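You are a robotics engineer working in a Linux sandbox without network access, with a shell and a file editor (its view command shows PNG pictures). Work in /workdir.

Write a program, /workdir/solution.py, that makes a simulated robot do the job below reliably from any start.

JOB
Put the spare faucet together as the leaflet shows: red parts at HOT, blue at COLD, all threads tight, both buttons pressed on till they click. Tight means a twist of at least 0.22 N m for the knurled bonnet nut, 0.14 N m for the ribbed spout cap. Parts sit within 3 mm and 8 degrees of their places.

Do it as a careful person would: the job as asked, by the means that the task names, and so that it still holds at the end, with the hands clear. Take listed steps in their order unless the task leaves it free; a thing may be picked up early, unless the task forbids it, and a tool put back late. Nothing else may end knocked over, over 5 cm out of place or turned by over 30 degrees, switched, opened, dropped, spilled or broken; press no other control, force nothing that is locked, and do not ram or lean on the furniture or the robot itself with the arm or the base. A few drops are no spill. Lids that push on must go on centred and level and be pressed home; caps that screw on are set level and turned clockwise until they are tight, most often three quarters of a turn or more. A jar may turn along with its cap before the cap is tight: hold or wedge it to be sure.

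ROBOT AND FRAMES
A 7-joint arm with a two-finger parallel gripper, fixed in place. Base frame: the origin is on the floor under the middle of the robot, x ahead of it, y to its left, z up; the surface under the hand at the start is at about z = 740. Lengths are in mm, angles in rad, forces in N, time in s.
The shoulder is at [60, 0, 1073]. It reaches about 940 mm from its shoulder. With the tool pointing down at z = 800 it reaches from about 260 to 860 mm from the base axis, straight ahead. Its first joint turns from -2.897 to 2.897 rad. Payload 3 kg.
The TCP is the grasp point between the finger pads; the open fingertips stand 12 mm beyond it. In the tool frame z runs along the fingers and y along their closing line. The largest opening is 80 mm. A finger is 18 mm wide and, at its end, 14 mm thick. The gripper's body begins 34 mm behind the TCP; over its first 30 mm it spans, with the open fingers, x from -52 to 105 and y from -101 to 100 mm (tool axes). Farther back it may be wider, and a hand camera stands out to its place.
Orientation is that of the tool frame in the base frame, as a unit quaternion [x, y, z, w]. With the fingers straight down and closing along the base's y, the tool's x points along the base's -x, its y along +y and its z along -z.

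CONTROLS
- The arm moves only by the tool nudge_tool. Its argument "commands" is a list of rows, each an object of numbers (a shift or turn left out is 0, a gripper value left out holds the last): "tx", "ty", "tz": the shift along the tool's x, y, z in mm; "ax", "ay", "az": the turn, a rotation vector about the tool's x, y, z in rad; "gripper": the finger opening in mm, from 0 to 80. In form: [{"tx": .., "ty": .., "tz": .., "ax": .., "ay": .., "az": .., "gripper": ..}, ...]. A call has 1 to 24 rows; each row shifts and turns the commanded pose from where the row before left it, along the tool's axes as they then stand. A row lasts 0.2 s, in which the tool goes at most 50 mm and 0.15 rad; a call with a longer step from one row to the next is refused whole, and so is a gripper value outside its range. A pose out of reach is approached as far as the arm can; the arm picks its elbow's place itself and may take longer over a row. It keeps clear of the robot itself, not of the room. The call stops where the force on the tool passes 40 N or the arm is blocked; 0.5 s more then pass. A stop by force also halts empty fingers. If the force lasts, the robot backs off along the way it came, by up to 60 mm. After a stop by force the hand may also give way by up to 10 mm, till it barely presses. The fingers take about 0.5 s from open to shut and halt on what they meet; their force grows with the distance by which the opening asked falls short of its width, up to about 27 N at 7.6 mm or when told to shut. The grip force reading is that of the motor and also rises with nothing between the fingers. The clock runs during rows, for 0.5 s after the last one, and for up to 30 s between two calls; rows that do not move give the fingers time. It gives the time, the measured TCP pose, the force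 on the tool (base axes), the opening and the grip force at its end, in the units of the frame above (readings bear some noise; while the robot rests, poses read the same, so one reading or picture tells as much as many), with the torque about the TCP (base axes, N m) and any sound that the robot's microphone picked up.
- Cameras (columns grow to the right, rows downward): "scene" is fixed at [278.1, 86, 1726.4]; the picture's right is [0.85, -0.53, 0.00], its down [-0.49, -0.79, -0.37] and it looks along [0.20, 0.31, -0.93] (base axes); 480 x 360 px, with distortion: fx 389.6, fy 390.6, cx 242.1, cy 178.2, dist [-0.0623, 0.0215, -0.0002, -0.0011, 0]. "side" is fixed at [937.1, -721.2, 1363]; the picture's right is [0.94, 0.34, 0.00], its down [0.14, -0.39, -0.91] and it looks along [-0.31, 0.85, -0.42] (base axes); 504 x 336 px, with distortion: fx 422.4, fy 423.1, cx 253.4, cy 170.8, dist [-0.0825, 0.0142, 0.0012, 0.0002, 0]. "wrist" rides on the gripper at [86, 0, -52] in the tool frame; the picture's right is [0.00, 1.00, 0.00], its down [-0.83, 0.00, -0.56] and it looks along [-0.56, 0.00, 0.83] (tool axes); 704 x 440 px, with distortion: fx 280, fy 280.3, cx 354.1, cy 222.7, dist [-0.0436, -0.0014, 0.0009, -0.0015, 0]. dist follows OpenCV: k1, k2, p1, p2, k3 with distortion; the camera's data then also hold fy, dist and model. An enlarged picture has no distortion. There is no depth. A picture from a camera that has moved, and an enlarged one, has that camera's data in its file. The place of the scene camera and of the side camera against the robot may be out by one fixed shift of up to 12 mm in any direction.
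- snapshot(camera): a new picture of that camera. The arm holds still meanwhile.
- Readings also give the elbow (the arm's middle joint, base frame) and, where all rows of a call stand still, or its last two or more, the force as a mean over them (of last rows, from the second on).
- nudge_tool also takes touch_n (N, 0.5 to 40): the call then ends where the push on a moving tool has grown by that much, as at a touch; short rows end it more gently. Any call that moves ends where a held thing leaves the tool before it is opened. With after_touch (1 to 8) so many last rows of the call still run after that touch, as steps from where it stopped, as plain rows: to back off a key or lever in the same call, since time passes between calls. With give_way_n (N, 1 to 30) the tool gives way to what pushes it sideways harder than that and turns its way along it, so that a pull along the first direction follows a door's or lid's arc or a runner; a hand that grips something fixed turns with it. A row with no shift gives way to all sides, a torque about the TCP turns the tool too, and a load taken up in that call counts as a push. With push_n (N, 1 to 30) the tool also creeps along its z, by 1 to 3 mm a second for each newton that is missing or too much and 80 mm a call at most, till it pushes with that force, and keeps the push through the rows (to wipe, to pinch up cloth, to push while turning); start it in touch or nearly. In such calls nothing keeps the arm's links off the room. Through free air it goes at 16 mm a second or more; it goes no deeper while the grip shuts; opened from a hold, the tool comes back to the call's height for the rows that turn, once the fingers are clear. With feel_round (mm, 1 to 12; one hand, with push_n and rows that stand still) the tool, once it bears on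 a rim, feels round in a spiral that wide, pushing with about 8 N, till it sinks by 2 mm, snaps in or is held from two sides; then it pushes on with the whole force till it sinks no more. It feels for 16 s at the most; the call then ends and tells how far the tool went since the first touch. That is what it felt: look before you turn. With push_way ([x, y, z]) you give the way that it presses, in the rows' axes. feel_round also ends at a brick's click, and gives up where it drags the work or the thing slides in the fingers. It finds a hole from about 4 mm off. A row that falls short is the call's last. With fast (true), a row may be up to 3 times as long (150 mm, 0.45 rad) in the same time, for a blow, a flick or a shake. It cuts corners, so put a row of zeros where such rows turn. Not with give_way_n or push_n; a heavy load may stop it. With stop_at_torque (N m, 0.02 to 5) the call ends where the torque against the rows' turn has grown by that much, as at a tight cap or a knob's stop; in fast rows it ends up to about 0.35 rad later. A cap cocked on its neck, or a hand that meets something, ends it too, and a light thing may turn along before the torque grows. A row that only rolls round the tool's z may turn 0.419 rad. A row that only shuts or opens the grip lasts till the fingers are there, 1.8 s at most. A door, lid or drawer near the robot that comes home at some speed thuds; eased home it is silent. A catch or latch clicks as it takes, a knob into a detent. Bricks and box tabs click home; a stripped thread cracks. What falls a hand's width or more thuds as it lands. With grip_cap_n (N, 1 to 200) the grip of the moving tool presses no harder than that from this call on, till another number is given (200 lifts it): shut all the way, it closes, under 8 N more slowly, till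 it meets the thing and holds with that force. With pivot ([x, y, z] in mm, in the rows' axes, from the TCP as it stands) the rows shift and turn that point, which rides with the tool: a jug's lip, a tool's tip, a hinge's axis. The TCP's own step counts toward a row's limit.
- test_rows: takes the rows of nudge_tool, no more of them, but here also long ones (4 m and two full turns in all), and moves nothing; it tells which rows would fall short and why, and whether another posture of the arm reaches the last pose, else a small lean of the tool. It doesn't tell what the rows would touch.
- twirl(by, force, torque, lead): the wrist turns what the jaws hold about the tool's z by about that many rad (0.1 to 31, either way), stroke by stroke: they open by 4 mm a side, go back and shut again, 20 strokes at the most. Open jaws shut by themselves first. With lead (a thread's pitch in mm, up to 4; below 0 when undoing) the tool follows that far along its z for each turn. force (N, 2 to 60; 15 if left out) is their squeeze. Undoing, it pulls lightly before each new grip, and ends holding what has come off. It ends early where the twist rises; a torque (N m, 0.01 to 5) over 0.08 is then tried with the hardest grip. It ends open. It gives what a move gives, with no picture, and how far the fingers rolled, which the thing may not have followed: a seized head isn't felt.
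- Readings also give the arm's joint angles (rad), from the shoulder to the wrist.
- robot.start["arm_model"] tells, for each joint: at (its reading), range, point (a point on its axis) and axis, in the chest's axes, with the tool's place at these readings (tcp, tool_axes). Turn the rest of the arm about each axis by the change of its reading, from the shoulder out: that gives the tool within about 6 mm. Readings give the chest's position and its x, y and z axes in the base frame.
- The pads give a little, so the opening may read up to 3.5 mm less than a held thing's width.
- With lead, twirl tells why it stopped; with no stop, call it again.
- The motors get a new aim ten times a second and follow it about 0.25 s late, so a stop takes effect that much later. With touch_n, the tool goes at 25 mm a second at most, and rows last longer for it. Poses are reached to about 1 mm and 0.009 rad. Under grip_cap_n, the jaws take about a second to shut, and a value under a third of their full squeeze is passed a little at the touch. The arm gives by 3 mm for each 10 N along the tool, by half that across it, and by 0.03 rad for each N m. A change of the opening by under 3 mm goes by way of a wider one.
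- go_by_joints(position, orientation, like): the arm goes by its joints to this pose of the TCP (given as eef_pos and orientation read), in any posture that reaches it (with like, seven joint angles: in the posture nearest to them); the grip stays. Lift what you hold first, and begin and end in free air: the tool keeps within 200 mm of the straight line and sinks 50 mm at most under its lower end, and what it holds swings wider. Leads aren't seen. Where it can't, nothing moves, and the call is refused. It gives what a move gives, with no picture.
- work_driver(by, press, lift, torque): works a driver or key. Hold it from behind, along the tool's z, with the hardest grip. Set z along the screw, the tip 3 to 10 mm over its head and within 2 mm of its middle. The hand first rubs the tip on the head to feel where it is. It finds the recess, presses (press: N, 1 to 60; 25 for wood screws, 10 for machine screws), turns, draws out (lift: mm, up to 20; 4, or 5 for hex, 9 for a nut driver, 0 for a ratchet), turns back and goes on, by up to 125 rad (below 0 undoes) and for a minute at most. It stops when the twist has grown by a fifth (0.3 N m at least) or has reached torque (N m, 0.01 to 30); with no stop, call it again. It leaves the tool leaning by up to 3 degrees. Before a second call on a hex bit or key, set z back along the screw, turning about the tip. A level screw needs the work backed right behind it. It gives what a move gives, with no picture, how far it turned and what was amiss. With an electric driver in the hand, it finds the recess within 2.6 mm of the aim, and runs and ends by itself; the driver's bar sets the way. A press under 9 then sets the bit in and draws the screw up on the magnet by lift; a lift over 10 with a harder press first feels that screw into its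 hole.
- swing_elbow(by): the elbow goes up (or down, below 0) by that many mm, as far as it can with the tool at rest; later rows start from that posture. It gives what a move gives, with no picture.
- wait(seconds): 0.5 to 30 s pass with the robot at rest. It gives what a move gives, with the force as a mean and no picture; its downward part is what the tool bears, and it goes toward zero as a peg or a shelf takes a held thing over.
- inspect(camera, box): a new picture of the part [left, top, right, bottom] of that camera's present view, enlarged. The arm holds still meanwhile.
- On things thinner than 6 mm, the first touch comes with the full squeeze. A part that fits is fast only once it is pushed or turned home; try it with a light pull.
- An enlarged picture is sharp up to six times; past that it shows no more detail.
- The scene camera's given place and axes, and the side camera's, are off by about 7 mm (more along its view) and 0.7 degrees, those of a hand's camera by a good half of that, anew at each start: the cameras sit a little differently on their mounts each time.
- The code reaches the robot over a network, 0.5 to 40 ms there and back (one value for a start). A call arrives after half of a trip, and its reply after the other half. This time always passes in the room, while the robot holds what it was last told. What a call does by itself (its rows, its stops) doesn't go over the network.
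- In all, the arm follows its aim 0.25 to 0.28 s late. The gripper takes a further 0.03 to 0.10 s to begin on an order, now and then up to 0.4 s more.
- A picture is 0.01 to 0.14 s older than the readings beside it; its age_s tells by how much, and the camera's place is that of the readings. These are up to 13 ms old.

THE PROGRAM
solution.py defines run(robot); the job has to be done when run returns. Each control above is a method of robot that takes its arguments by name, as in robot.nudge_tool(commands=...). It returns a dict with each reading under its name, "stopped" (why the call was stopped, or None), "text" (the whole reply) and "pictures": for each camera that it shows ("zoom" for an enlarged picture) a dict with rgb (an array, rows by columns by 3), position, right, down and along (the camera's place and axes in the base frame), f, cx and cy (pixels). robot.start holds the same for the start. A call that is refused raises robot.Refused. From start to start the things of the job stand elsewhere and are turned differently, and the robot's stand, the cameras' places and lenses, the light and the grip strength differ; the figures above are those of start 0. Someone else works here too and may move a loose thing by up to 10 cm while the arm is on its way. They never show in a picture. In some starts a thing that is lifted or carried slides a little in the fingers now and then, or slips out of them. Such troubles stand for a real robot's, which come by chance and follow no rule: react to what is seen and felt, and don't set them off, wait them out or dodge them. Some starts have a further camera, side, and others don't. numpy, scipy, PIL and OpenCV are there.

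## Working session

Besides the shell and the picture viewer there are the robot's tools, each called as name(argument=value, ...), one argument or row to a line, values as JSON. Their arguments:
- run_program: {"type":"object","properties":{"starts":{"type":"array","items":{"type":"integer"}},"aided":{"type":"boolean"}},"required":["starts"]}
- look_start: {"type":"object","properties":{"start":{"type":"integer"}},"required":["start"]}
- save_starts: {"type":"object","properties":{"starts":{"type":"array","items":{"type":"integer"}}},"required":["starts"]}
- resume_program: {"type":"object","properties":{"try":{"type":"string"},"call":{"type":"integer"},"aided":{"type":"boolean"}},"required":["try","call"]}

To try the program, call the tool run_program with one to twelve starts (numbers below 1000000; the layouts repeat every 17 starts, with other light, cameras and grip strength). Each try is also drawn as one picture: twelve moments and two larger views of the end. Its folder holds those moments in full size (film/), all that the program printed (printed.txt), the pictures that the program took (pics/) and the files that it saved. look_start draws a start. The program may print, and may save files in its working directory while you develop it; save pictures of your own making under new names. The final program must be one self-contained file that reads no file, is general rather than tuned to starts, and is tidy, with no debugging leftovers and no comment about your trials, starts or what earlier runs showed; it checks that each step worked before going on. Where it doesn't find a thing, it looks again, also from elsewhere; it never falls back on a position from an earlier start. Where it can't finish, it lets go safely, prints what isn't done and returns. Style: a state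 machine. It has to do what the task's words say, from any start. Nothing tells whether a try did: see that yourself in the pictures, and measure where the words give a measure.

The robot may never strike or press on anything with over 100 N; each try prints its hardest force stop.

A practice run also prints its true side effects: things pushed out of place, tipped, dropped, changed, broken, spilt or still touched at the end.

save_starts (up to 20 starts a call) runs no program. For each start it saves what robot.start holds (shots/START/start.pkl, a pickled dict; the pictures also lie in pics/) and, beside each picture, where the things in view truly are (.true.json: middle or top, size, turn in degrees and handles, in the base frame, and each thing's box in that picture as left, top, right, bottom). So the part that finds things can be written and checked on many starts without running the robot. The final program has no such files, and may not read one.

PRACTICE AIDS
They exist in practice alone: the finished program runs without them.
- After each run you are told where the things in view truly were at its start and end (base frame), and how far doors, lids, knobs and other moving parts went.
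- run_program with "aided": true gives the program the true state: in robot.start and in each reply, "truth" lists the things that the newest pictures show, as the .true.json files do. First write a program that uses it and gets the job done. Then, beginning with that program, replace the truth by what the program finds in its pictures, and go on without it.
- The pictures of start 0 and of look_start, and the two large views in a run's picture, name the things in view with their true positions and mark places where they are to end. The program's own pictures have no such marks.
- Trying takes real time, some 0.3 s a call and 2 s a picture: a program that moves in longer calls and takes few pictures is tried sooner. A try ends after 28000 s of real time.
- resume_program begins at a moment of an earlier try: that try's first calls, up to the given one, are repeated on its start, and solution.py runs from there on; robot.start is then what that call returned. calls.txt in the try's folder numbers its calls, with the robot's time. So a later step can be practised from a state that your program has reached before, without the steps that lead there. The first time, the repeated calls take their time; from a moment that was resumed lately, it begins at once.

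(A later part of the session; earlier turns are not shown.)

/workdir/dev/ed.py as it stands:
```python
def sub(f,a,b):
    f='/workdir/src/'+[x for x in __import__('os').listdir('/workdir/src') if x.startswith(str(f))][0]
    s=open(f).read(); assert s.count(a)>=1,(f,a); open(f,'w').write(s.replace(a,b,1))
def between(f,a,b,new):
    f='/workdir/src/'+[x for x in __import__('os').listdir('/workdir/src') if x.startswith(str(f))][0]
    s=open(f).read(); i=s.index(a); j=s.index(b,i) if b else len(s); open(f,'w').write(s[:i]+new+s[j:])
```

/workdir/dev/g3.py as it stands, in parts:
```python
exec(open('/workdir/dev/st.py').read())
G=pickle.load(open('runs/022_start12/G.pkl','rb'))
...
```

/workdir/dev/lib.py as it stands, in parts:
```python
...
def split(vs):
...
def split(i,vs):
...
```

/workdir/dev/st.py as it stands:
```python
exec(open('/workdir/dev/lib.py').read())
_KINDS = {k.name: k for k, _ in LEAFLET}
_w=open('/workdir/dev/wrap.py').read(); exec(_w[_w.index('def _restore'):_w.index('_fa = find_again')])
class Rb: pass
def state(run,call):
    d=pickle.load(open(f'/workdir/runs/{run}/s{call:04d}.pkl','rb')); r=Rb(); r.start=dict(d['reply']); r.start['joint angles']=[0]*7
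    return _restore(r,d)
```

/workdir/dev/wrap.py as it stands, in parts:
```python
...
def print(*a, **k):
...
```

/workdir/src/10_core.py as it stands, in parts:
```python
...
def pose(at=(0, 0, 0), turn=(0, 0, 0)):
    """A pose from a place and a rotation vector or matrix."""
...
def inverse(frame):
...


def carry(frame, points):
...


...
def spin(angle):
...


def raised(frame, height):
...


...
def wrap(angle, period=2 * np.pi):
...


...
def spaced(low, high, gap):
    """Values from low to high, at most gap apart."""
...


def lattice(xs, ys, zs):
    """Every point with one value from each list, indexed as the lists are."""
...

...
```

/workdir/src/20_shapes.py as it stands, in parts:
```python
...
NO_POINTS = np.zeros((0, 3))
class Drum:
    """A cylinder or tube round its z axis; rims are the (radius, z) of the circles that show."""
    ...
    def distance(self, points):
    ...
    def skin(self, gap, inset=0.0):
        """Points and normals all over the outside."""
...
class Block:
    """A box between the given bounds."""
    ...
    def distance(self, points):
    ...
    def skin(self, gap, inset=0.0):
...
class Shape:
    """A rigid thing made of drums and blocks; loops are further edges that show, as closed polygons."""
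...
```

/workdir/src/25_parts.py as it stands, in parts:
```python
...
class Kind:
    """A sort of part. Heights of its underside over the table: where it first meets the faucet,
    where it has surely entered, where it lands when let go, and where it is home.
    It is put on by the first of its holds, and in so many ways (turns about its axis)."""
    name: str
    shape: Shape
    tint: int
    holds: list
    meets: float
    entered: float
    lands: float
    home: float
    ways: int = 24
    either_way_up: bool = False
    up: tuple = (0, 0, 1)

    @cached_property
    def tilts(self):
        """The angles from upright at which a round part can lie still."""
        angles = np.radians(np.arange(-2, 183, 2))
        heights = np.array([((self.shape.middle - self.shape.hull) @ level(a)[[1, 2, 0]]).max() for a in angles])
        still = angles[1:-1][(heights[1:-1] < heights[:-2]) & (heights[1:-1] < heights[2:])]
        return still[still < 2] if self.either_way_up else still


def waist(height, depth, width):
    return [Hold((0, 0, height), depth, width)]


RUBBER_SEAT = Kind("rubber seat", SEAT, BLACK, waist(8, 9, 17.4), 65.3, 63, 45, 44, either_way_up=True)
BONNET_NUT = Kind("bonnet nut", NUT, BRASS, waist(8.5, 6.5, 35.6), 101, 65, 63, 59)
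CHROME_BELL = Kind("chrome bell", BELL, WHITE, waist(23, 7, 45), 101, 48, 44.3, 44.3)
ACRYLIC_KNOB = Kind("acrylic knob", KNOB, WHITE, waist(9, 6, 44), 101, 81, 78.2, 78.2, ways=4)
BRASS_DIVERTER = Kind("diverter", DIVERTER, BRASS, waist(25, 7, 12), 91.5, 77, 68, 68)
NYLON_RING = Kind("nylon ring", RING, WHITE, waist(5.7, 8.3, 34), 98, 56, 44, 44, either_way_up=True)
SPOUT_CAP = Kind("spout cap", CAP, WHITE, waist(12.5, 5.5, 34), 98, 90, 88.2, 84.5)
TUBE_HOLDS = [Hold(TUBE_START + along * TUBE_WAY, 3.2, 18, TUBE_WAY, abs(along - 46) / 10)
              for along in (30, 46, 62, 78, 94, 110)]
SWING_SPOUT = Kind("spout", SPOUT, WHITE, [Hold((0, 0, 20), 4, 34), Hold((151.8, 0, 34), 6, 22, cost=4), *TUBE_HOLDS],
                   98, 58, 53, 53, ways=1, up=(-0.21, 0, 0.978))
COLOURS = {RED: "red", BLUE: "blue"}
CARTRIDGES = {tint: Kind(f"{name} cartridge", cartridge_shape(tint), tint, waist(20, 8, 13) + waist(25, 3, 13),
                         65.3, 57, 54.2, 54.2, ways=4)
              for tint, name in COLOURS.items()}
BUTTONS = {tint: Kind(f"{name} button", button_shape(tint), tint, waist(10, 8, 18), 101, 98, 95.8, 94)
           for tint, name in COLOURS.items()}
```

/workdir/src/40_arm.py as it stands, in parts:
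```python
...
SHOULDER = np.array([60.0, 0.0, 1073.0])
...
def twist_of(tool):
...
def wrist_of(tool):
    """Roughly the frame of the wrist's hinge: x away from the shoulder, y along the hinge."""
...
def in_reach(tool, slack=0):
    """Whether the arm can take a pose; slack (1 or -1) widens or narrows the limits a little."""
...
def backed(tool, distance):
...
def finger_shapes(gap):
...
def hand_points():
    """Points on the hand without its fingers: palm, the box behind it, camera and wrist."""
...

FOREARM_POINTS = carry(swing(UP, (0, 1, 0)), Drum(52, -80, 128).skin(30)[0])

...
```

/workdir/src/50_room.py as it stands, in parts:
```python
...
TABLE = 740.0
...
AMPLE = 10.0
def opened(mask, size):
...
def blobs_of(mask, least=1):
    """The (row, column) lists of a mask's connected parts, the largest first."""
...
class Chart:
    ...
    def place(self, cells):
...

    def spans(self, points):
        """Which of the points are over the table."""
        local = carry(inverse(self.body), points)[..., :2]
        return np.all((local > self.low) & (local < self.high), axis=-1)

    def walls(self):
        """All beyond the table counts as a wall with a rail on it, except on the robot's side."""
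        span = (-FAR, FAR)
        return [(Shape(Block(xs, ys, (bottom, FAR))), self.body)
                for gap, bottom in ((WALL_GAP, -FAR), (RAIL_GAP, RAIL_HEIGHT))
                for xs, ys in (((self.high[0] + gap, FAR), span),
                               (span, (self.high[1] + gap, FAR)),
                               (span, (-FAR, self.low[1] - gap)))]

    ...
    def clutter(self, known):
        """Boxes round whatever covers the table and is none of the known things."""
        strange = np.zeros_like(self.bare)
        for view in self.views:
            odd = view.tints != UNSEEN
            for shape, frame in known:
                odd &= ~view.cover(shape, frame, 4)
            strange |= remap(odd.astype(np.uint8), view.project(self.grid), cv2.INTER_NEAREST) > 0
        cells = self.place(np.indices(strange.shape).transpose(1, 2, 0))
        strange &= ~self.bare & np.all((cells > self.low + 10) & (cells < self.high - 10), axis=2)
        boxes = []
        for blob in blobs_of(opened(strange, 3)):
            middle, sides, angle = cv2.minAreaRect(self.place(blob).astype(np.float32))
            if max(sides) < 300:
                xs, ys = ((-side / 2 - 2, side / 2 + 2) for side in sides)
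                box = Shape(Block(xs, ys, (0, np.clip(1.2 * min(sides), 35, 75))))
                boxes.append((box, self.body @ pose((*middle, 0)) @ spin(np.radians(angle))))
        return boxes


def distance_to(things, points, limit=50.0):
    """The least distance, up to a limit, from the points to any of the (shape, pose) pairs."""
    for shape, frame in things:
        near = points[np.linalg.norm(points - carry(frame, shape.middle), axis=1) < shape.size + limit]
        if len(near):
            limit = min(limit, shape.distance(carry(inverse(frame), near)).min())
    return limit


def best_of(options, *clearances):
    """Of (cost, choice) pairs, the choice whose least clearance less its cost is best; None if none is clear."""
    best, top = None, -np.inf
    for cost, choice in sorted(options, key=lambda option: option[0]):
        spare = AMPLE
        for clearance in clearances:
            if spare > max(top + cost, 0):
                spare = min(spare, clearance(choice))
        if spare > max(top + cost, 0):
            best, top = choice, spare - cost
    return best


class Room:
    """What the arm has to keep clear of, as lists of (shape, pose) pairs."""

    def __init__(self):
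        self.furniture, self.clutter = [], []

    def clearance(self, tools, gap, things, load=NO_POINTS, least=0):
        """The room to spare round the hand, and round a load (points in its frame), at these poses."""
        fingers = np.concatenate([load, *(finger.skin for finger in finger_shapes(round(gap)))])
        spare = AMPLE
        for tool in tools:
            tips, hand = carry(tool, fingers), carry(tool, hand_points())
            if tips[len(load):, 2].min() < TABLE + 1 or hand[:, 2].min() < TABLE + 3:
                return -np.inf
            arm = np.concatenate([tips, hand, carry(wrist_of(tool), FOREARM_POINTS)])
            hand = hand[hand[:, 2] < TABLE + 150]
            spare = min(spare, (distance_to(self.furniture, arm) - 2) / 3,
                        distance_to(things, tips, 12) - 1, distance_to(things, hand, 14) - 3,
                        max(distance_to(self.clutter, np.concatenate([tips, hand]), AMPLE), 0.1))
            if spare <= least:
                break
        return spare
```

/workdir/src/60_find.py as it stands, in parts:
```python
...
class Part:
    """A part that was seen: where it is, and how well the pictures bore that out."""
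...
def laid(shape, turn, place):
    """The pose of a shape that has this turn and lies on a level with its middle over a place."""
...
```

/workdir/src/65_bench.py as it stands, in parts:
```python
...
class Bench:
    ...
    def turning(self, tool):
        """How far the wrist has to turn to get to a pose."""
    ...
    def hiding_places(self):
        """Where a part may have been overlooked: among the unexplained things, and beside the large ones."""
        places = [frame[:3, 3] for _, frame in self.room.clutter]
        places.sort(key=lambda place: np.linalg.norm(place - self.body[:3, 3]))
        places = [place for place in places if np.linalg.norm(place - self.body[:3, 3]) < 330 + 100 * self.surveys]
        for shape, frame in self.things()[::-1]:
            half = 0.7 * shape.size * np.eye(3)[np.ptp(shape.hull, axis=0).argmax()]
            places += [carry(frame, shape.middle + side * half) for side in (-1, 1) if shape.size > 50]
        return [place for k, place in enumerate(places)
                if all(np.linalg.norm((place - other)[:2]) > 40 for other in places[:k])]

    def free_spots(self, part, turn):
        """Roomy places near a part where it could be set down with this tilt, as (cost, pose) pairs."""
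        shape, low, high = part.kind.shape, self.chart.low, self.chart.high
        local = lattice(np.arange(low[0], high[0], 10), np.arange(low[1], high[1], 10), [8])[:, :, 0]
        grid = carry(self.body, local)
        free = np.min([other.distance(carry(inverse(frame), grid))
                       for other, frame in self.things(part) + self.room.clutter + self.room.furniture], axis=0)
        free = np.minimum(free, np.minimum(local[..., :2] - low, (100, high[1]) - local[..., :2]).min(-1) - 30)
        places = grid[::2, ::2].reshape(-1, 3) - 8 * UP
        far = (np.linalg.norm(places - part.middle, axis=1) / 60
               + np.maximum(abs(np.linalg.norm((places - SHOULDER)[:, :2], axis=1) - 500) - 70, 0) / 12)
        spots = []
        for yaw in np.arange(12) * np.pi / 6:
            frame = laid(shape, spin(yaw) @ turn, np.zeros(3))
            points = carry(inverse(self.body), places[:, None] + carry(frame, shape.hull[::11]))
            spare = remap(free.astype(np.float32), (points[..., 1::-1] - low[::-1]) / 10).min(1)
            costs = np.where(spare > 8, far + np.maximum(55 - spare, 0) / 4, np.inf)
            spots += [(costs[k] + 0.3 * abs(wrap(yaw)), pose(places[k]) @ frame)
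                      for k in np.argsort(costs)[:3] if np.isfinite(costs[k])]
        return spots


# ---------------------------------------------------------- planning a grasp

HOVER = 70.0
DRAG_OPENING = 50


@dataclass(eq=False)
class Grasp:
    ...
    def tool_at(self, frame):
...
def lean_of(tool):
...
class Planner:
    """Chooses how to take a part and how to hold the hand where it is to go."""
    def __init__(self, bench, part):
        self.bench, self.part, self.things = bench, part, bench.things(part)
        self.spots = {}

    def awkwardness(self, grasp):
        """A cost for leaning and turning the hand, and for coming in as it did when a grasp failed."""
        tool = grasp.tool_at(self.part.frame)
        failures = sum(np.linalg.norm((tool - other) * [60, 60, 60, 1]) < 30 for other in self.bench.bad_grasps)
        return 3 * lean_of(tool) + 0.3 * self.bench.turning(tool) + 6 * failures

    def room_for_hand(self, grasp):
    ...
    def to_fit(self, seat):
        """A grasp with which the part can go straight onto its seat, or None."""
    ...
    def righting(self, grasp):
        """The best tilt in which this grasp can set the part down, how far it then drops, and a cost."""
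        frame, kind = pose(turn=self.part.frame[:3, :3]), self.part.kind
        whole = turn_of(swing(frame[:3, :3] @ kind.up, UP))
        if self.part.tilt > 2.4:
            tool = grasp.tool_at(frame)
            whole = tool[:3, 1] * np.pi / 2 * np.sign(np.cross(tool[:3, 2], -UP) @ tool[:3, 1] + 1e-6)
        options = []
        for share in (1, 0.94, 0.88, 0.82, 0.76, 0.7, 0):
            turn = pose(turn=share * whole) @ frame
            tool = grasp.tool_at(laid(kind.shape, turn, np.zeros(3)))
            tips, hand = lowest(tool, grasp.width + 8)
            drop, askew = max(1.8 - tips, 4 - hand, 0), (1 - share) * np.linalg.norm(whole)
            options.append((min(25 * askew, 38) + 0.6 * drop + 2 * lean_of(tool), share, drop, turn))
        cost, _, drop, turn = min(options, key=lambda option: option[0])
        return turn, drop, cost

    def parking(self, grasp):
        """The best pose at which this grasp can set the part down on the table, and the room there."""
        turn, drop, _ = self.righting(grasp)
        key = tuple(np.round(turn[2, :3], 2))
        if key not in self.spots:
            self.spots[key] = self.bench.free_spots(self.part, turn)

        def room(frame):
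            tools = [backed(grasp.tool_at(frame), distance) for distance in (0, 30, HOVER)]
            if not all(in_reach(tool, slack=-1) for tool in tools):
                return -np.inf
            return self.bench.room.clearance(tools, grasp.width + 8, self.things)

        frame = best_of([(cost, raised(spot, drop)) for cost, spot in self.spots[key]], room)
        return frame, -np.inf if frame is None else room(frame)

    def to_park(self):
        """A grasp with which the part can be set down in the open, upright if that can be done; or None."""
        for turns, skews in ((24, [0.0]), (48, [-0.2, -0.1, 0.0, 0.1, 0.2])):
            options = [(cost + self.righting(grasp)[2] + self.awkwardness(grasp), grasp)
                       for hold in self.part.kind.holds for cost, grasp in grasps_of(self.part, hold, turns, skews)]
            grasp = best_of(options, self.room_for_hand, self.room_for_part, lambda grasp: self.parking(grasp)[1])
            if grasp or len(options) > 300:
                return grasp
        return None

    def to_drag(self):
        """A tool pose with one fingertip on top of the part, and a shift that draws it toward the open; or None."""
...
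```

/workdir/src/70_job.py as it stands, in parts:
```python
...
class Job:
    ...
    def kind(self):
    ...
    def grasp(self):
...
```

View /workdir/view/a.png

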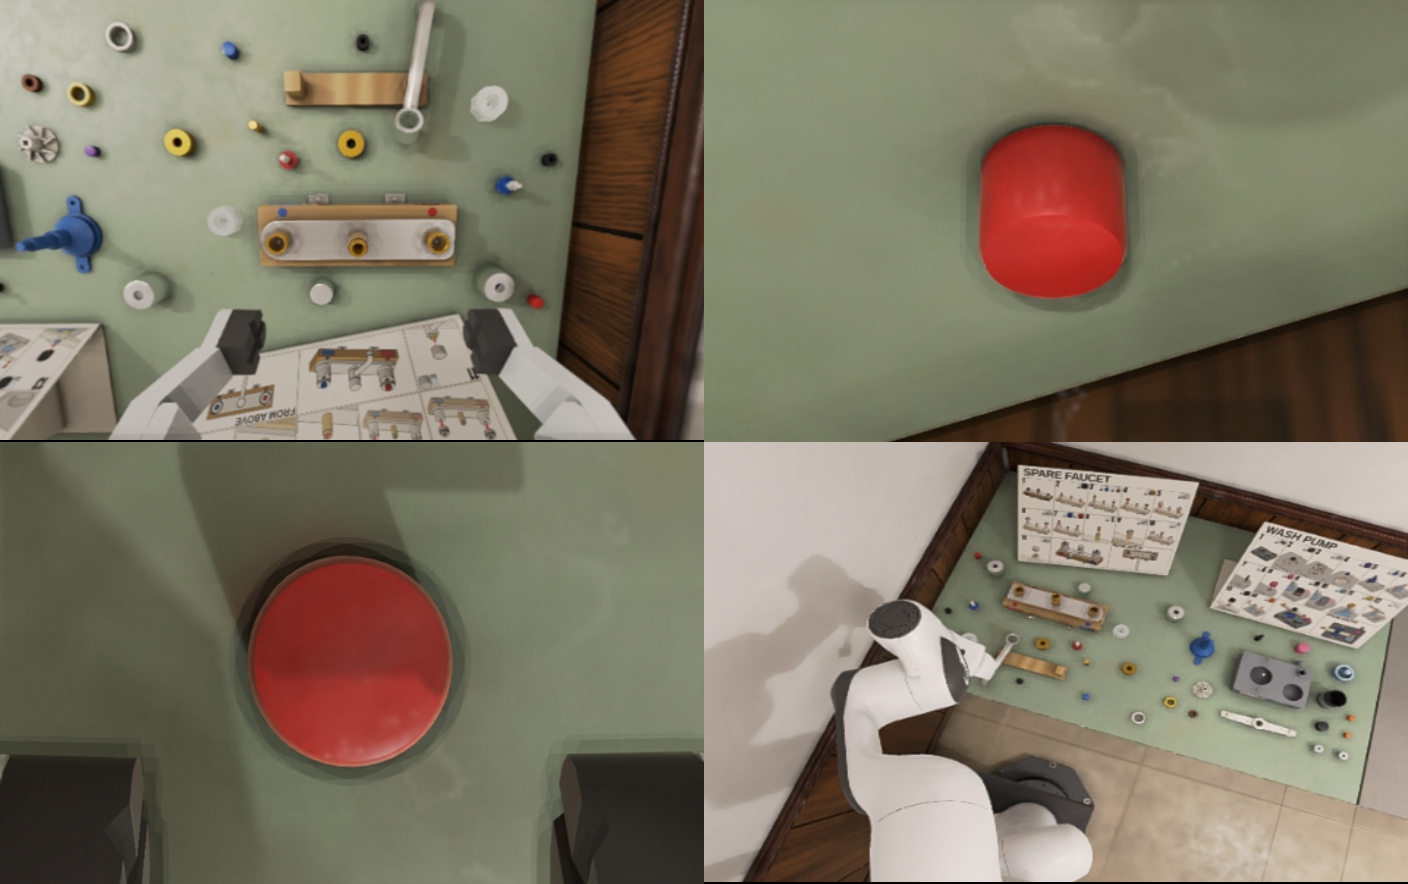

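```bash
cd /workdir; n=$(grep -n "^!! INSERT" runs/025_start5/log.txt | head -1 | cut -d: -f1); sed -n $((n-40)),$((n+14))p runs/025_start5/log.txt | grep -v "stock" | grep -v "g79\.\|g80\.\| n1  p" | cut -c1-170; grep -A6 "^INSERT blue cart" runs/025_start5/log.txt | cut -c1-170;  grep -A3 "^CHECK blue cart" runs/025_start5/log.txt | cut -c1-230
```

```text
  => stems {1: np.float64(86.5)}
CHOOSE bonnet nut call282
LOCATE bonnet nut call282
  pic 78 by look_round
  pic 79 by look_round
  pic 80 by look_round
  again bonnet nut [0.02 0.04 0.  ] 0.79
  => part bonnet nut [501.89 169.35 740.61] yaw0.2 tilt0.0 h0.0 score 0.79 TRUE d[-0.11  0.35  0.61] {'size': [36.0, 36.0, 14.0], 'yaw': 8.0, 'tilt': 180, 'foot_top_z': [
PLAN bonnet nut call289
  => held [ 0.  0. 15.] [ 0.  0. -1.] 49.6 
APPROACH bonnet nut call289
    t485 n18  p[501.1, 171.0, 826.4] e[-0.79  1.65  0.79] j3 -0.3 yaw0.78 lean0.01 F[0.8, -0.7, 1.1] Mz-0.02 g50.0/0.0  
    t487 n4  p[501.0, 171.0, 776.2] e[-0.89  1.65  1.89] j3 -0.2 yaw0.79 lean0.01 F[-0.1, -0.5, 0.8] Mz0.0 g50.0/0.0  
  pic 81 by look_at
GRASP bonnet nut call292
    t489 n6 {'touch_n': 5} p[501.6, 169.0, 754.9] e[-0.29 -0.35 -0.1 ] j3 -0.2 yaw0.79 lean0.01 F[-0.2, 0.5, 0.2] Mz0.01 g50.0/0.0  
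  pic 82 by look_at
    t492 n4  p[501.0, 169.4, 824.8] e[-0.89  0.05 -0.2 ] j3 -0.3 yaw0.79 lean0.01 F[0.1, 0.9, -0.6] Mz0.0 g35.2/27.0  
  => held [-0.5  -0.01 14.41] [-0. -0. -1.] 49.6 
CARRY bonnet nut call297
    t494 n6  p[606.9, 152.0, 886.2] e[-2.71 -1.2   0.18] j3 -0.3 yaw0.79 lean0.01 F[0.3, 0.1, -1.5] Mz-0.01 g35.2/27.1  
    t494 n2  p[610.9, 153.1, 868.3] e[ 1.29 -0.1   0.28] j3 -0.3 yaw0.79 lean0.00 F[0.7, -0.7, -1.1] Mz0.03 g35.2/27.5  
  pic 83 by look_at
  inhand [0. 0. 0.] [0. 0. 0.] 0.75 -> 0.75
  => held [-0.5  -0.01 14.41] [-0. -0. -1.] 49.6 
INSERT bonnet nut call300
    t496 n2  p[611.8, 154.3, 860.3] e[2.19 1.1  0.28] j3 -0.3 yaw0.79 lean0.00 F[-0.4, 0.5, -0.8] Mz-0.03 g35.2/26.7  
    t502 n18 {'touch_n': 6} p[610.2, 152.7, 823.6] e[ 0.59 -0.5   7.58] j3 -0.3 yaw0.79 lean0.00 F[0.6, -0.7, 0.5] Mz0.01 g35.2/26.5  stopped in row 18: the force on the 
    t511 n3 {'push_n': 8, 'feel_round': 3} p[607.3, 152.9, 824.6] e[-2.9  0.2  1. ] j3 -0.3 yaw0.79 lean0.02 F[1.8, -0.3, 0.6] Mz-0.03 g34.9/27.2  stopped in row 3: it sa
    t512 n4 {'touch_n': 6} p[607.5, 153.0, 824.5] e[0.2  0.1  8.48] j3 -0.3 yaw0.79 lean0.02 F[0.5, 0.0, -0.2] Mz0.0 g34.9/26.9  stopped in row 3: the force on the tool c
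    t514 n7  p[607.1, 153.2, 885.9] e[-0.4   0.2  -0.12] j3 -0.3 yaw0.79 lean0.02 F[0.3, 0.4, -0.1] Mz0.01 g34.9/27.4  
!! INSERT: the bonnet nut did not go on
CARRY bonnet nut call308
    t515 n2  p[609.9, 154.3, 885.1] e[ 0.29  1.1  -0.92] j3 -0.3 yaw0.79 lean0.00 F[0.0, 0.2, -1.3] Mz0.03 g34.9/26.8  
    t516 n2  p[608.3, 152.7, 867.4] e[-1.31 -0.5  -0.62] j3 -0.3 yaw0.79 lean0.00 F[0.1, 0.1, -0.7] Mz0.02 g34.9/27.2  
  pic 84 by look_at
  inhand [-1.55  0.01 -0.3 ] [-0.  -0.1 -0. ] 0.51 -> 0.75
  => held [-2.05 -0.   14.12] [ 0.1  -0.   -0.99] 49.6 
INSERT bonnet nut call311
    t517 n2  p[609.0, 153.4, 859.6] e[-0.57  0.24 -0.26] j3 -0.3 yaw0.78 lean0.11 F[-0.3, -0.4, -0.7] Mz-0.02 g34.9/27.5  
    t523 n18 {'touch_n': 6} p[610.4, 152.6, 832.5] e[ 0.83 -0.56 16.64] j3 -0.3 yaw0.79 lean0.10 F[-0.6, -0.6, 0.5] Mz0.01 g34.9/27.0  stopped in row 14: the force on the
    t526 n3 {'push_n': 8, 'feel_round': 3} p[610.4, 153.8, 823.1] e[ 0.   1.2 -9.4] j3 -0.3 yaw0.79 lean0.10 F[-0.2, -0.6, -0.3] Mz0.02 g34.9/27.1  stopped in row 3: it s
    t528 n3 {'touch_n': 6} p[610.3, 153.7, 823.1] e[-0.1  -0.1   7.24] j3 -0.3 yaw0.79 lean0.10 F[-0.3, -0.6, 0.4] Mz0.02 g34.9/27.0  stopped in row 3: the force on the t
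INSERT blue cartridge call168
    t286 n2  p[608.9, 151.4, 839.9] e[0.3  0.15 1.55] j3 -0.4 yaw1.05 lean0.28 F[0.0, 0.4, -0.6] Mz0.01 g12.0/26.9  
    t287 n1  p[608.9, 151.4, 838.7] e[0.3  0.15 0.35] j3 -0.4 yaw1.05 lean0.28 F[0.1, -0.4, -0.9] Mz0.01 g12.0/27.5  
    t289 n7 {'touch_n': 6} p[608.4, 150.9, 823.4] e[-0.2  -0.35  2.15] j3 -0.4 yaw1.05 lean0.28 F[-1.1, 1.1, 4.7] Mz-0.02 g12.1/27.7  
    t291 n1  p[608.3, 150.9, 823.4] e[-0.3  -0.35  2.15] j3 -0.4 yaw1.05 lean0.28 F[-0.1, 0.2, 0.4] Mz0.0 g21.0/0.1  
    t292 n4  p[602.5, 140.6, 864.0] e[ 0.33  0.08 -0.48] j3 -0.5 yaw1.05 lean0.28 F[-0.3, 0.4, 0.3] Mz0.0 g21.0/0.1  
CHECK blue cartridge call173
CHECK blue cartridge call173
  pic 58 by look_at
  => part blue cartridge [610.06 153.4  795.05] yaw-0.0 tilt0.0 h54.4 score 0.82 TRUE d[0.06 0.4  0.3 ] {'size': [25.0, 25.0, 47.0], 'yaw': 2.0, 'tilt': 0, 'foot_top_z': [794.0, 841.0]}
NEXT_STEP blue cartridge call174
```

```bash
cd /workdir; python3 - <<'E'
exec(open('dev/ed.py').read())
between(50,"        boxes = []\n        for blob in blobs_of(opened(strange","def distance_to(",'''        patches = []
        for blob in blobs_of(opened(strange, 3)):
            tiles = (blob - blob.min(0)) // 50 @ (1, 100)
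            patches += [self.place(blob[tiles == tile]) for tile in np.unique(tiles)]
        return [self.box_round(points) for points in patches]

    def tiles(self):
        """Boxes that cover the whole table: what has not been looked at may hold anything."""
        corners = lattice(*(spaced(low, high, 110) for low, high in zip(self.low, self.high)), [0])[:, :, 0, :2]
        return [self.box_round(corners[row:row + 2, column:column + 2].reshape(-1, 2))
                for row, column in np.ndindex(corners[1:, 1:, 0].shape)]

    def box_round(self, points):
        """A box over some points of the chart, the higher the wider they spread."""
        middle, sides, angle = cv2.minAreaRect(points.astype(np.float32))
        xs, ys = ((-side / 2 - 2, side / 2 + 2) for side in sides)
        box = Shape(Block(xs, ys, (0, np.clip(1.2 * min(sides), 35, 85))))
        return box, self.body @ pose((*middle, 0)) @ spin(np.radians(angle))


''')
between(50,"def best_of(","class Room:",'''def best_of(options, *clearances):
    """Of (cost, choice) pairs, the choice whose least clearance less its cost is best; None if none is clear."""
    def merit(spare):
        return spare - 3 / spare if spare > 0 else -np.inf

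    best, top = None, -np.inf
    for cost, choice in sorted(options, key=lambda option: option[0]):
        spare = AMPLE
        for clearance in clearances:
            if merit(spare) - cost > top:
                spare = min(spare, clearance(choice))
        if merit(spare) - cost > top:
            best, top = choice, merit(spare) - cost
    return best


''')
between(50,"    def clearance(self, tools",None,'''    def clearance(self, tools, gap, things, load=NO_POINTS, least=0):
        """The room to spare round the hand, and round a load (points in its frame), at these poses.
        Clutter may be no more than shade, so it always leaves a trace of room."""
        fingers = np.concatenate([load, *(finger.skin for finger in finger_shapes(round(gap)))])
        spare = AMPLE
        for tool in tools:
            tips = carry(tool, fingers)
            arm = np.concatenate([carry(tool, hand_points()), carry(wrist_of(tool), FOREARM_POINTS)])
            if tips[len(load):, 2].min() < TABLE + 1 or arm[:, 2].min() < TABLE + 1:
                return -np.inf
            low = arm[arm[:, 2] < TABLE + 130]
            spare = min(spare, (distance_to(self.furniture, np.concatenate([tips, arm])) - 2) / 3,
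                        distance_to(things, tips, 12) - 1, distance_to(things, low, 14) - 3,
                        max(distance_to(self.clutter, np.concatenate([tips, low]), AMPLE), 0.1))
            if spare <= least:
                break
        return spare
''')
between(50,"def distance_to(","def best_of(",'''def distance_to(things, points, limit=50.0):
    """The least distance, up to a limit, from the points to any of the (shape, pose) pairs."""
    low, high = points.min(0, initial=np.inf), points.max(0, initial=-np.inf)
    for shape, frame in things:
        middle = carry(frame, shape.middle)
        if np.maximum(low - middle, middle - high).max() < shape.size + limit:
            limit = distances_to([(shape, frame)], points, limit).min()
    return limit


def distances_to(things, points, limit):
    """Each point's distance, up to a limit, from the nearest of the (shape, pose) pairs."""
    distances = np.full(points.shape[:-1], float(limit))
    for shape, frame in things:
        near = np.linalg.norm(points - carry(frame, shape.middle), axis=-1) < shape.size + limit
        if near.any():
            distances[near] = np.minimum(distances[near], shape.distance(carry(inverse(frame), points[near])))
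    return distances


''')
sub(40,"Drum(52, -80, 128).skin(30)","Drum(58, -80, 128).skin(25)")
between(65,"    def free_spots(","\n\n# ---------------------------------------------------------- planning","")
sub(65,"for other in places[:k])]\n\n\n\n#","for other in places[:k])]\n\n\n#")
sub(65,"        self.spots = {}\n","")
sub(65,"        return 3 * lean_of(tool) + 0.3 * self.bench.turning(tool) + 6 * failures","        return 3 * lean_of(tool) + 0.3 * self.bench.turning(tool) + (6 * failures if failures < 2 else np.inf)")
sub(65,"max(1.8 - tips, 4 - hand, 0)","max(1.8 - tips, 2 - hand, 0)")
sub(65,"0.6 * drop + 2 * lean_of(tool)","0.6 * drop + 3 * lean_of(tool)")
between(65,"    def parking(self, grasp):","    def to_park(",'''    @cached_property
    def space(self):
        """A coarse grid over the table: its corner in the faucet's frame, and the free room round each node."""
        bench = self.bench
        corner = np.array([*bench.chart.low - CELL, CELL / 2])
        nodes = lattice(*(np.arange(low, high, CELL) for low, high in zip(corner, (*bench.chart.high + 40, 170))))
        return corner, distances_to(self.things + bench.room.clutter + bench.room.furniture,
                                    carry(bench.body, nodes), 60)

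    def roominess(self, places, points):
        """For each place, roughly the free room round some points that are shifted there."""
        corner, free = self.space
        nodes = np.round((carry(inverse(self.bench.body), places[:, None] + points) - corner) / CELL).astype(int)
        return free.flat[np.ravel_multi_index(nodes.T, free.shape, mode="clip")].min(0)

    @cached_property
    def open_places(self):
        """Free places well inside the table's edges, and what it costs to take the part there."""
        chart = self.bench.chart
        places = carry(chart.body, lattice(np.arange(chart.low[0] + 60, 70, 20),
                                           np.arange(max(chart.low[1], -450), chart.high[1] - 90, 20), [0]))
        places = places.reshape(-1, 3)[self.roominess(places.reshape(-1, 3), np.zeros((1, 3))) > 24]
        away = np.linalg.norm((places - SHOULDER)[:, :2], axis=1)
        return places, np.linalg.norm(places - self.part.middle, axis=1) / 70 + np.maximum(abs(away - 500) - 70, 0) / 12

    def parking(self, grasp):
        """The best pose at which this grasp can set the part down on the table, and the room there.
        A part that is left lying needs room beyond its top, for the hand that will stand it up."""
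        kind, (turn, drop, _), (places, far) = self.part.kind, self.righting(grasp), self.open_places
        options = []
        for yaw in np.arange(16) * np.pi / 8:
            part = Part(kind, raised(laid(kind.shape, spin(yaw) @ turn, np.zeros(3)), drop))
            hull = carry(part.frame, kind.shape.hull[::len(kind.shape.hull) // 30])
            hull = np.concatenate([hull, part.middle + np.outer((30, 60, 90), part.frame[:3, :3] @ kind.up)])
            round_part = self.roominess(places, hull) * self.bench.chart.spans(places[:, None] + hull[:-3], 30).all(1)
            round_hand = self.roominess(places, carry(grasp.tool_at(part.frame), hand_points()[::9]))
            costs = far + np.maximum(55 - round_part, 0) / 4 + np.maximum(20 - round_hand, 0) / 3 + 0.3 * abs(wrap(yaw))
            order = [k for k in np.argsort(costs) if round_part[k] > 12 and round_hand[k] > 4]
            options += [(costs[k], pose(places[k]) @ part.frame) for k in order[:12:3]]

        def room(frame):
            tools = [backed(grasp.tool_at(frame), distance) for distance in (0, 30, HOVER)]
            if not all(in_reach(tool, slack=-1) for tool in tools):
                return -np.inf
            return self.bench.room.clearance(tools, grasp.width + 8, self.things, least=2) - 2

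        frame = best_of(options, room)
        return frame, -np.inf if frame is None else room(frame) + 2

''')
sub(65,"DRAG_OPENING = 50\n","DRAG_OPENING = 50\nCELL = 12.0\n")
between(50,"    def spans(self","    def walls(",'''    def spans(self, points, margin=0):
        """Which of the points are over the table."""
        local = carry(inverse(self.body), points)[..., :2]
        return np.all((local > self.low + margin) & (local < self.high - margin), axis=-1)

''')
sub(65,"""            return self.bench.room.clearance(tools, grasp.width + 8, self.things, least=2) - 2

        frame = best_of(options, room)
        return frame, -np.inf if frame is None else room(frame) + 2
""","""            return 1.25 * (self.bench.room.clearance(tools, grasp.width + 8, self.things, least=2) - 2)

        frame = best_of(options, room)
        return frame, -np.inf if frame is None else room(frame)
""")
E
cat > dev/p1.py <<'E'
exec(open('/workdir/dev/st.py').read())
def rep(j,p):
    b=j.bench; pl=Planner(b,p); t0=time.time(); g=pl.to_fit(j.seat) if p.kind is j.kind else None
    if g: t=g.tool_at(p.frame); print(p.kind.name,'fit lean %.2f twist %.2f room %.1f'%(lean_of(t),twist_of(t),pl.room_for_hand(g)),'%.0fs'%(time.time()-t0)); return
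    g=pl.to_park()
    if g:
        t=g.tool_at(p.frame); f,r=pl.parking(g); u=g.tool_at(f)
        print(p.kind.name,'tilt %.2f pick lean %.2f twist %.2f room %.1f; place'%(p.tilt,lean_of(t),twist_of(t),pl.room_for_hand(g)),f[:3,3].round(),'tilt %.2f drop %.1f lean %.2f twist %.2f room %.1f'%(Part(p.kind,f).tilt,pl.righting(g)[1],lean_of(u),twist_of(u),r),'%.0fs'%(time.time()-t0)); return f
    c=pl.to_drag(); print(p.kind.name,'drag',c and (c[0][:3,3],round(lean_of(c[0]),2),round(twist_of(c[0]),2),c[1],b.room.clearance([c[0]],50,pl.things)),'%.0fs'%(time.time()-t0))
if sys.argv[0].endswith('p1.py'):
  for a in sys.argv[1:]:
    r,c=a.split(':'); j=state(r,int(c)); rep(j,j.part)
E
python3 dev/p1.py 025_start12:188 025_start12:160 025_start15:508 020_start2:362 020_start1:567 020_start13:469
```

```text
rubber seat tilt 1.59 pick lean 0.00 twist 0.72 room 0.1; place [338. 325. 762.] tilt 0.48 drop 17.6 lean 1.11 twist 2.45 room 10.0 1s
spout tilt 0.04 pick lean 0.15 twist 0.41 room 10.0; place [442. -36. 745.] tilt 0.00 drop 0.0 lean 0.12 twist 0.70 room 10.0 4s
red button drag (array([784.95, 430.93, 764.79]), 0.45, np.float64(0.88), array([-59.82,  -4.6 ,   0.  ]), np.float64(1.7048986708070295)) 7s
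chrome bell drag (array([701.46, 576.66, 778.08]), 0.6, np.float64(1.08), array([-44.44,  -7.09,   0.  ]), np.float64(3.2715915433690985)) 5s
spout tilt 1.54 pick lean 0.53 twist -0.21 room 10.0; place [ 89. 573. 755.] tilt 0.46 drop 0.0 lean 0.55 twist -1.66 room 10.0 4s
acrylic knob tilt 0.00 pick lean 0.47 twist 0.71 room 1.6; place [ 465. -340.  741.] tilt 0.00 drop 0.0 lean 0.47 twist 0.76 room 10.0 5s
```

```bash
cd /workdir && wc -l src/*.py && cat src/50_room.py && ls dev runs | head -120
```

```text
    97 src/10_core.py
   147 src/20_shapes.py
   125 src/25_parts.py
   268 src/30_view.py
   199 src/40_arm.py
   170 src/50_room.py
   336 src/60_find.py
   402 src/65_bench.py
   544 src/70_job.py
  2288 total


# ------------------------------------------------------------------ the room

TABLE = 740.0
FAR = 2000.0
WALL_GAP, RAIL_GAP, RAIL_HEIGHT = 19.0, 2.0, 105.0
LEAFLET_SLOPE, LEAFLET_LENGTH = 0.98, 330.0
AMPLE = 10.0


def opened(mask, size):
    return cv2.morphologyEx(mask.astype(np.uint8), cv2.MORPH_OPEN, np.ones((size, size), np.uint8)) > 0


def blobs_of(mask, least=1):
    """The (row, column) lists of a mask's connected parts, the largest first."""
    _, labels, stats, _ = cv2.connectedComponentsWithStats(mask.astype(np.uint8))
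    order = 1 + np.argsort(-stats[1:, cv2.CC_STAT_AREA])
    return [np.argwhere(labels == k) for k in order if stats[k, cv2.CC_STAT_AREA] >= least]


class Chart:
    """A plan of the table round the faucet, as some pictures and an earlier chart show it."""

    CELL, HALF = 3.0, 280

    def __init__(self, body, views, earlier=None):
        self.body, self.views = body, views
        steps = self.CELL * np.arange(-self.HALF, self.HALF + 1)
        self.grid = carry(body, lattice(steps, steps, [0])[:, :, 0])
        tints = np.array([view.tints_at(self.grid) for view in views])
        self.bare = np.any([opened(layer, 2) for layer in tints == GREEN], axis=0)
        self.pale = (tints == WHITE).any(0)
        if earlier:
            self.bare, self.pale = self.bare | earlier.bare, self.pale | earlier.pale
        self.pale &= ~self.bare
        top = self.place(blobs_of(opened(self.bare, 5))[0])
        self.low, self.high = top.min(0), top.max(0)

    def place(self, cells):
        return (np.asarray(cells, float) - self.HALF) * self.CELL

    def spans(self, points, margin=0):
        """Which of the points are over the table."""
        local = carry(inverse(self.body), points)[..., :2]
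        return np.all((local > self.low + margin) & (local < self.high - margin), axis=-1)

    def walls(self):
        """All beyond the table counts as a wall with a rail on it, except on the robot's side."""
        span = (-FAR, FAR)
        return [(Shape(Block(xs, ys, (bottom, FAR))), self.body)
                for gap, bottom in ((WALL_GAP, -FAR), (RAIL_GAP, RAIL_HEIGHT))
                for xs, ys in (((self.high[0] + gap, FAR), span),
                               (span, (self.high[1] + gap, FAR)),
                               (span, (-FAR, self.low[1] - gap)))]

    def leaflets(self):
        """Leaflets behind the faucet, known by a long straight foot with table before it and paper beyond."""
        feet = []
        for angle in np.radians(np.arange(-35, 35.1, 1.0)):
            turn = cv2.getRotationMatrix2D((self.HALF, self.HALF), -np.degrees(angle), 1)
            bare, pale = (cv2.warpAffine(layer.astype(np.float32), turn, layer.shape)
                          for layer in (self.bare, self.pale))
            sheet = np.roll(cv2.blur(pale, (15, 21)), -11, 0) > 0.6
            length = (np.roll(bare, 1, 0) * np.roll(pale, -1, 0) * sheet).sum(1) * self.CELL
            for row in np.flatnonzero(length > 130):
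                paper = cv2.blur(pale[row + 1:row + 4].mean(0, keepdims=True), (5, 1)) > 0.4
                run = blobs_of(paper)[0][:, 1]
                feet.append((length[row], angle, self.place(row), self.place([run.min(), run.max()])))
        found = []
        for _, angle, ahead, ends in sorted(feet, key=lambda foot: -foot[0]):
            foot = self.body @ spin(angle) @ pose((ahead, 0, 0))
            middle = carry(foot, (0, ends.mean(), 0))
            if ahead > 60 and ends[1] - ends[0] > 170 and distance_to(found, middle[None]) > 40:
                slope = pose(turn=(0, -LEAFLET_SLOPE, 0))
                sheet = Block((0, LEAFLET_LENGTH), ends, (-6, 0), frame=slope)
                prop = Block((LEAFLET_LENGTH - 6, LEAFLET_LENGTH), ends, (-300, 0), frame=slope)
                found.append((Shape(sheet, prop), foot))
        return found

    def clutter(self, known):
        """Boxes round whatever covers the table and is none of the known things."""
        strange = np.zeros_like(self.bare)
        for view in self.views:
            odd = view.tints != UNSEEN
            for shape, frame in known:
                odd &= ~view.cover(shape, frame, 4)
            strange |= remap(odd.astype(np.uint8), view.project(self.grid), cv2.INTER_NEAREST) > 0
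        cells = self.place(np.indices(strange.shape).transpose(1, 2, 0))
        strange &= ~self.bare & np.all((cells > self.low + 10) & (cells < self.high - 10), axis=2)
        patches = []
        for blob in blobs_of(opened(strange, 3)):
            tiles = (blob - blob.min(0)) // 50 @ (1, 100)
            patches += [self.place(blob[tiles == tile]) for tile in np.unique(tiles)]
        return [self.box_round(points) for points in patches]

    def tiles(self):
        """Boxes that cover the whole table: what has not been looked at may hold anything."""
        corners = lattice(*(spaced(low, high, 110) for low, high in zip(self.low, self.high)), [0])[:, :, 0, :2]
        return [self.box_round(corners[row:row + 2, column:column + 2].reshape(-1, 2))
                for row, column in np.ndindex(corners[1:, 1:, 0].shape)]

    def box_round(self, points):
        """A box over some points of the chart, the higher the wider they spread."""
        middle, sides, angle = cv2.minAreaRect(points.astype(np.float32))
        xs, ys = ((-side / 2 - 2, side / 2 + 2) for side in sides)
        box = Shape(Block(xs, ys, (0, np.clip(1.2 * min(sides), 35, 85))))
        return box, self.body @ pose((*middle, 0)) @ spin(np.radians(angle))


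def distance_to(things, points, limit=50.0):
    """The least distance, up to a limit, from the points to any of the (shape, pose) pairs."""
    low, high = points.min(0, initial=np.inf), points.max(0, initial=-np.inf)
    for shape, frame in things:
        middle = carry(frame, shape.middle)
        if np.maximum(low - middle, middle - high).max() < shape.size + limit:
            limit = distances_to([(shape, frame)], points, limit).min()
    return limit


def distances_to(things, points, limit):
    """Each point's distance, up to a limit, from the nearest of the (shape, pose) pairs."""
    distances = np.full(points.shape[:-1], float(limit))
    for shape, frame in things:
        near = np.linalg.norm(points - carry(frame, shape.middle), axis=-1) < shape.size + limit
        if near.any():
            distances[near] = np.minimum(distances[near], shape.distance(carry(inverse(frame), points[near])))
    return distances


def best_of(options, *clearances):
    """Of (cost, choice) pairs, the choice whose least clearance less its cost is best; None if none is clear."""
    def merit(spare):
        return spare - 3 / spare if spare > 0 else -np.inf

    best, top = None, -np.inf
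    for cost, choice in sorted(options, key=lambda option: option[0]):
        spare = AMPLE
        for clearance in clearances:
            if merit(spare) - cost > top:
                spare = min(spare, clearance(choice))
        if merit(spare) - cost > top:
            best, top = choice, merit(spare) - cost
    return best


class Room:
    """What the arm has to keep clear of, as lists of (shape, pose) pairs."""

    def __init__(self):
        self.furniture, self.clutter = [], []

    def clearance(self, tools, gap, things, load=NO_POINTS, least=0):
        """The room to spare round the hand, and round a load (points in its frame), at these poses.
        Clutter may be no more than shade, so it always leaves a trace of room."""
        fingers = np.concatenate([load, *(finger.skin for finger in finger_shapes(round(gap)))])
        spare = AMPLE
        for tool in tools:
            tips = carry(tool, fingers)
            arm = np.concatenate([carry(tool, hand_points()), carry(wrist_of(tool), FOREARM_POINTS)])
            if tips[len(load):, 2].min() < TABLE + 1 or arm[:, 2].min() < TABLE + 1:
                return -np.inf
            low = arm[arm[:, 2] < TABLE + 130]
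            spare = min(spare, (distance_to(self.furniture, np.concatenate([tips, arm])) - 2) / 3,
                        distance_to(things, tips, 12) - 1, distance_to(things, low, 14) - 3,
                        max(distance_to(self.clutter, np.concatenate([tips, low]), AMPLE), 0.1))
            if spare <= least:
                break
        return spare
dev:
base.py
build.sh
cases.py
e1.py
e2.py
e2lib.py
e3.py
ed.py
fix0.npy
fix_cam.npy
fix_mix.npy
fix_tcp.npy
g1.py
g2.py
g3.py
hs.py
ins.py
k1.py
k2.py
k3.py
k4.py
lg.sh
lib.py
m1.py
m2.py
m3.py
m4.py
meas.py
mont.py
one.py
p1.py
rs.py
show.py
st.py
t1.py
t10.py
t11.py
t12.py
t13.py
t2.py
t3.py
t4.py
t5.py
t6.py
t7.py
t8.py
t9.py
tab.py
wrap.py
x1.py

runs:
003_start0
004_start0
005_start0
006_start0
007_start0
008_start0
009_start0
010_start0
011_start0
012_start0
012_start1
012_start6
012_start7
013_start10
013_start11
013_start12
013_start13
013_start14
013_start15
013_start2
013_start3
013_start4
013_start5
013_start8
013_start9
014_start8
015_start0
015_start10
015_start8
016_start8
017_start8
018_start0
019_start11
019_start3
019_start6
019_start7
019_start8
019_start9
020_start1
020_start12
020_start13
020_start2
020_start4
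020_start5
021_start2
022_start12
023_start2
024_start2
025_start0
025_start10
025_start12
025_start15
025_start16
025_start5
```

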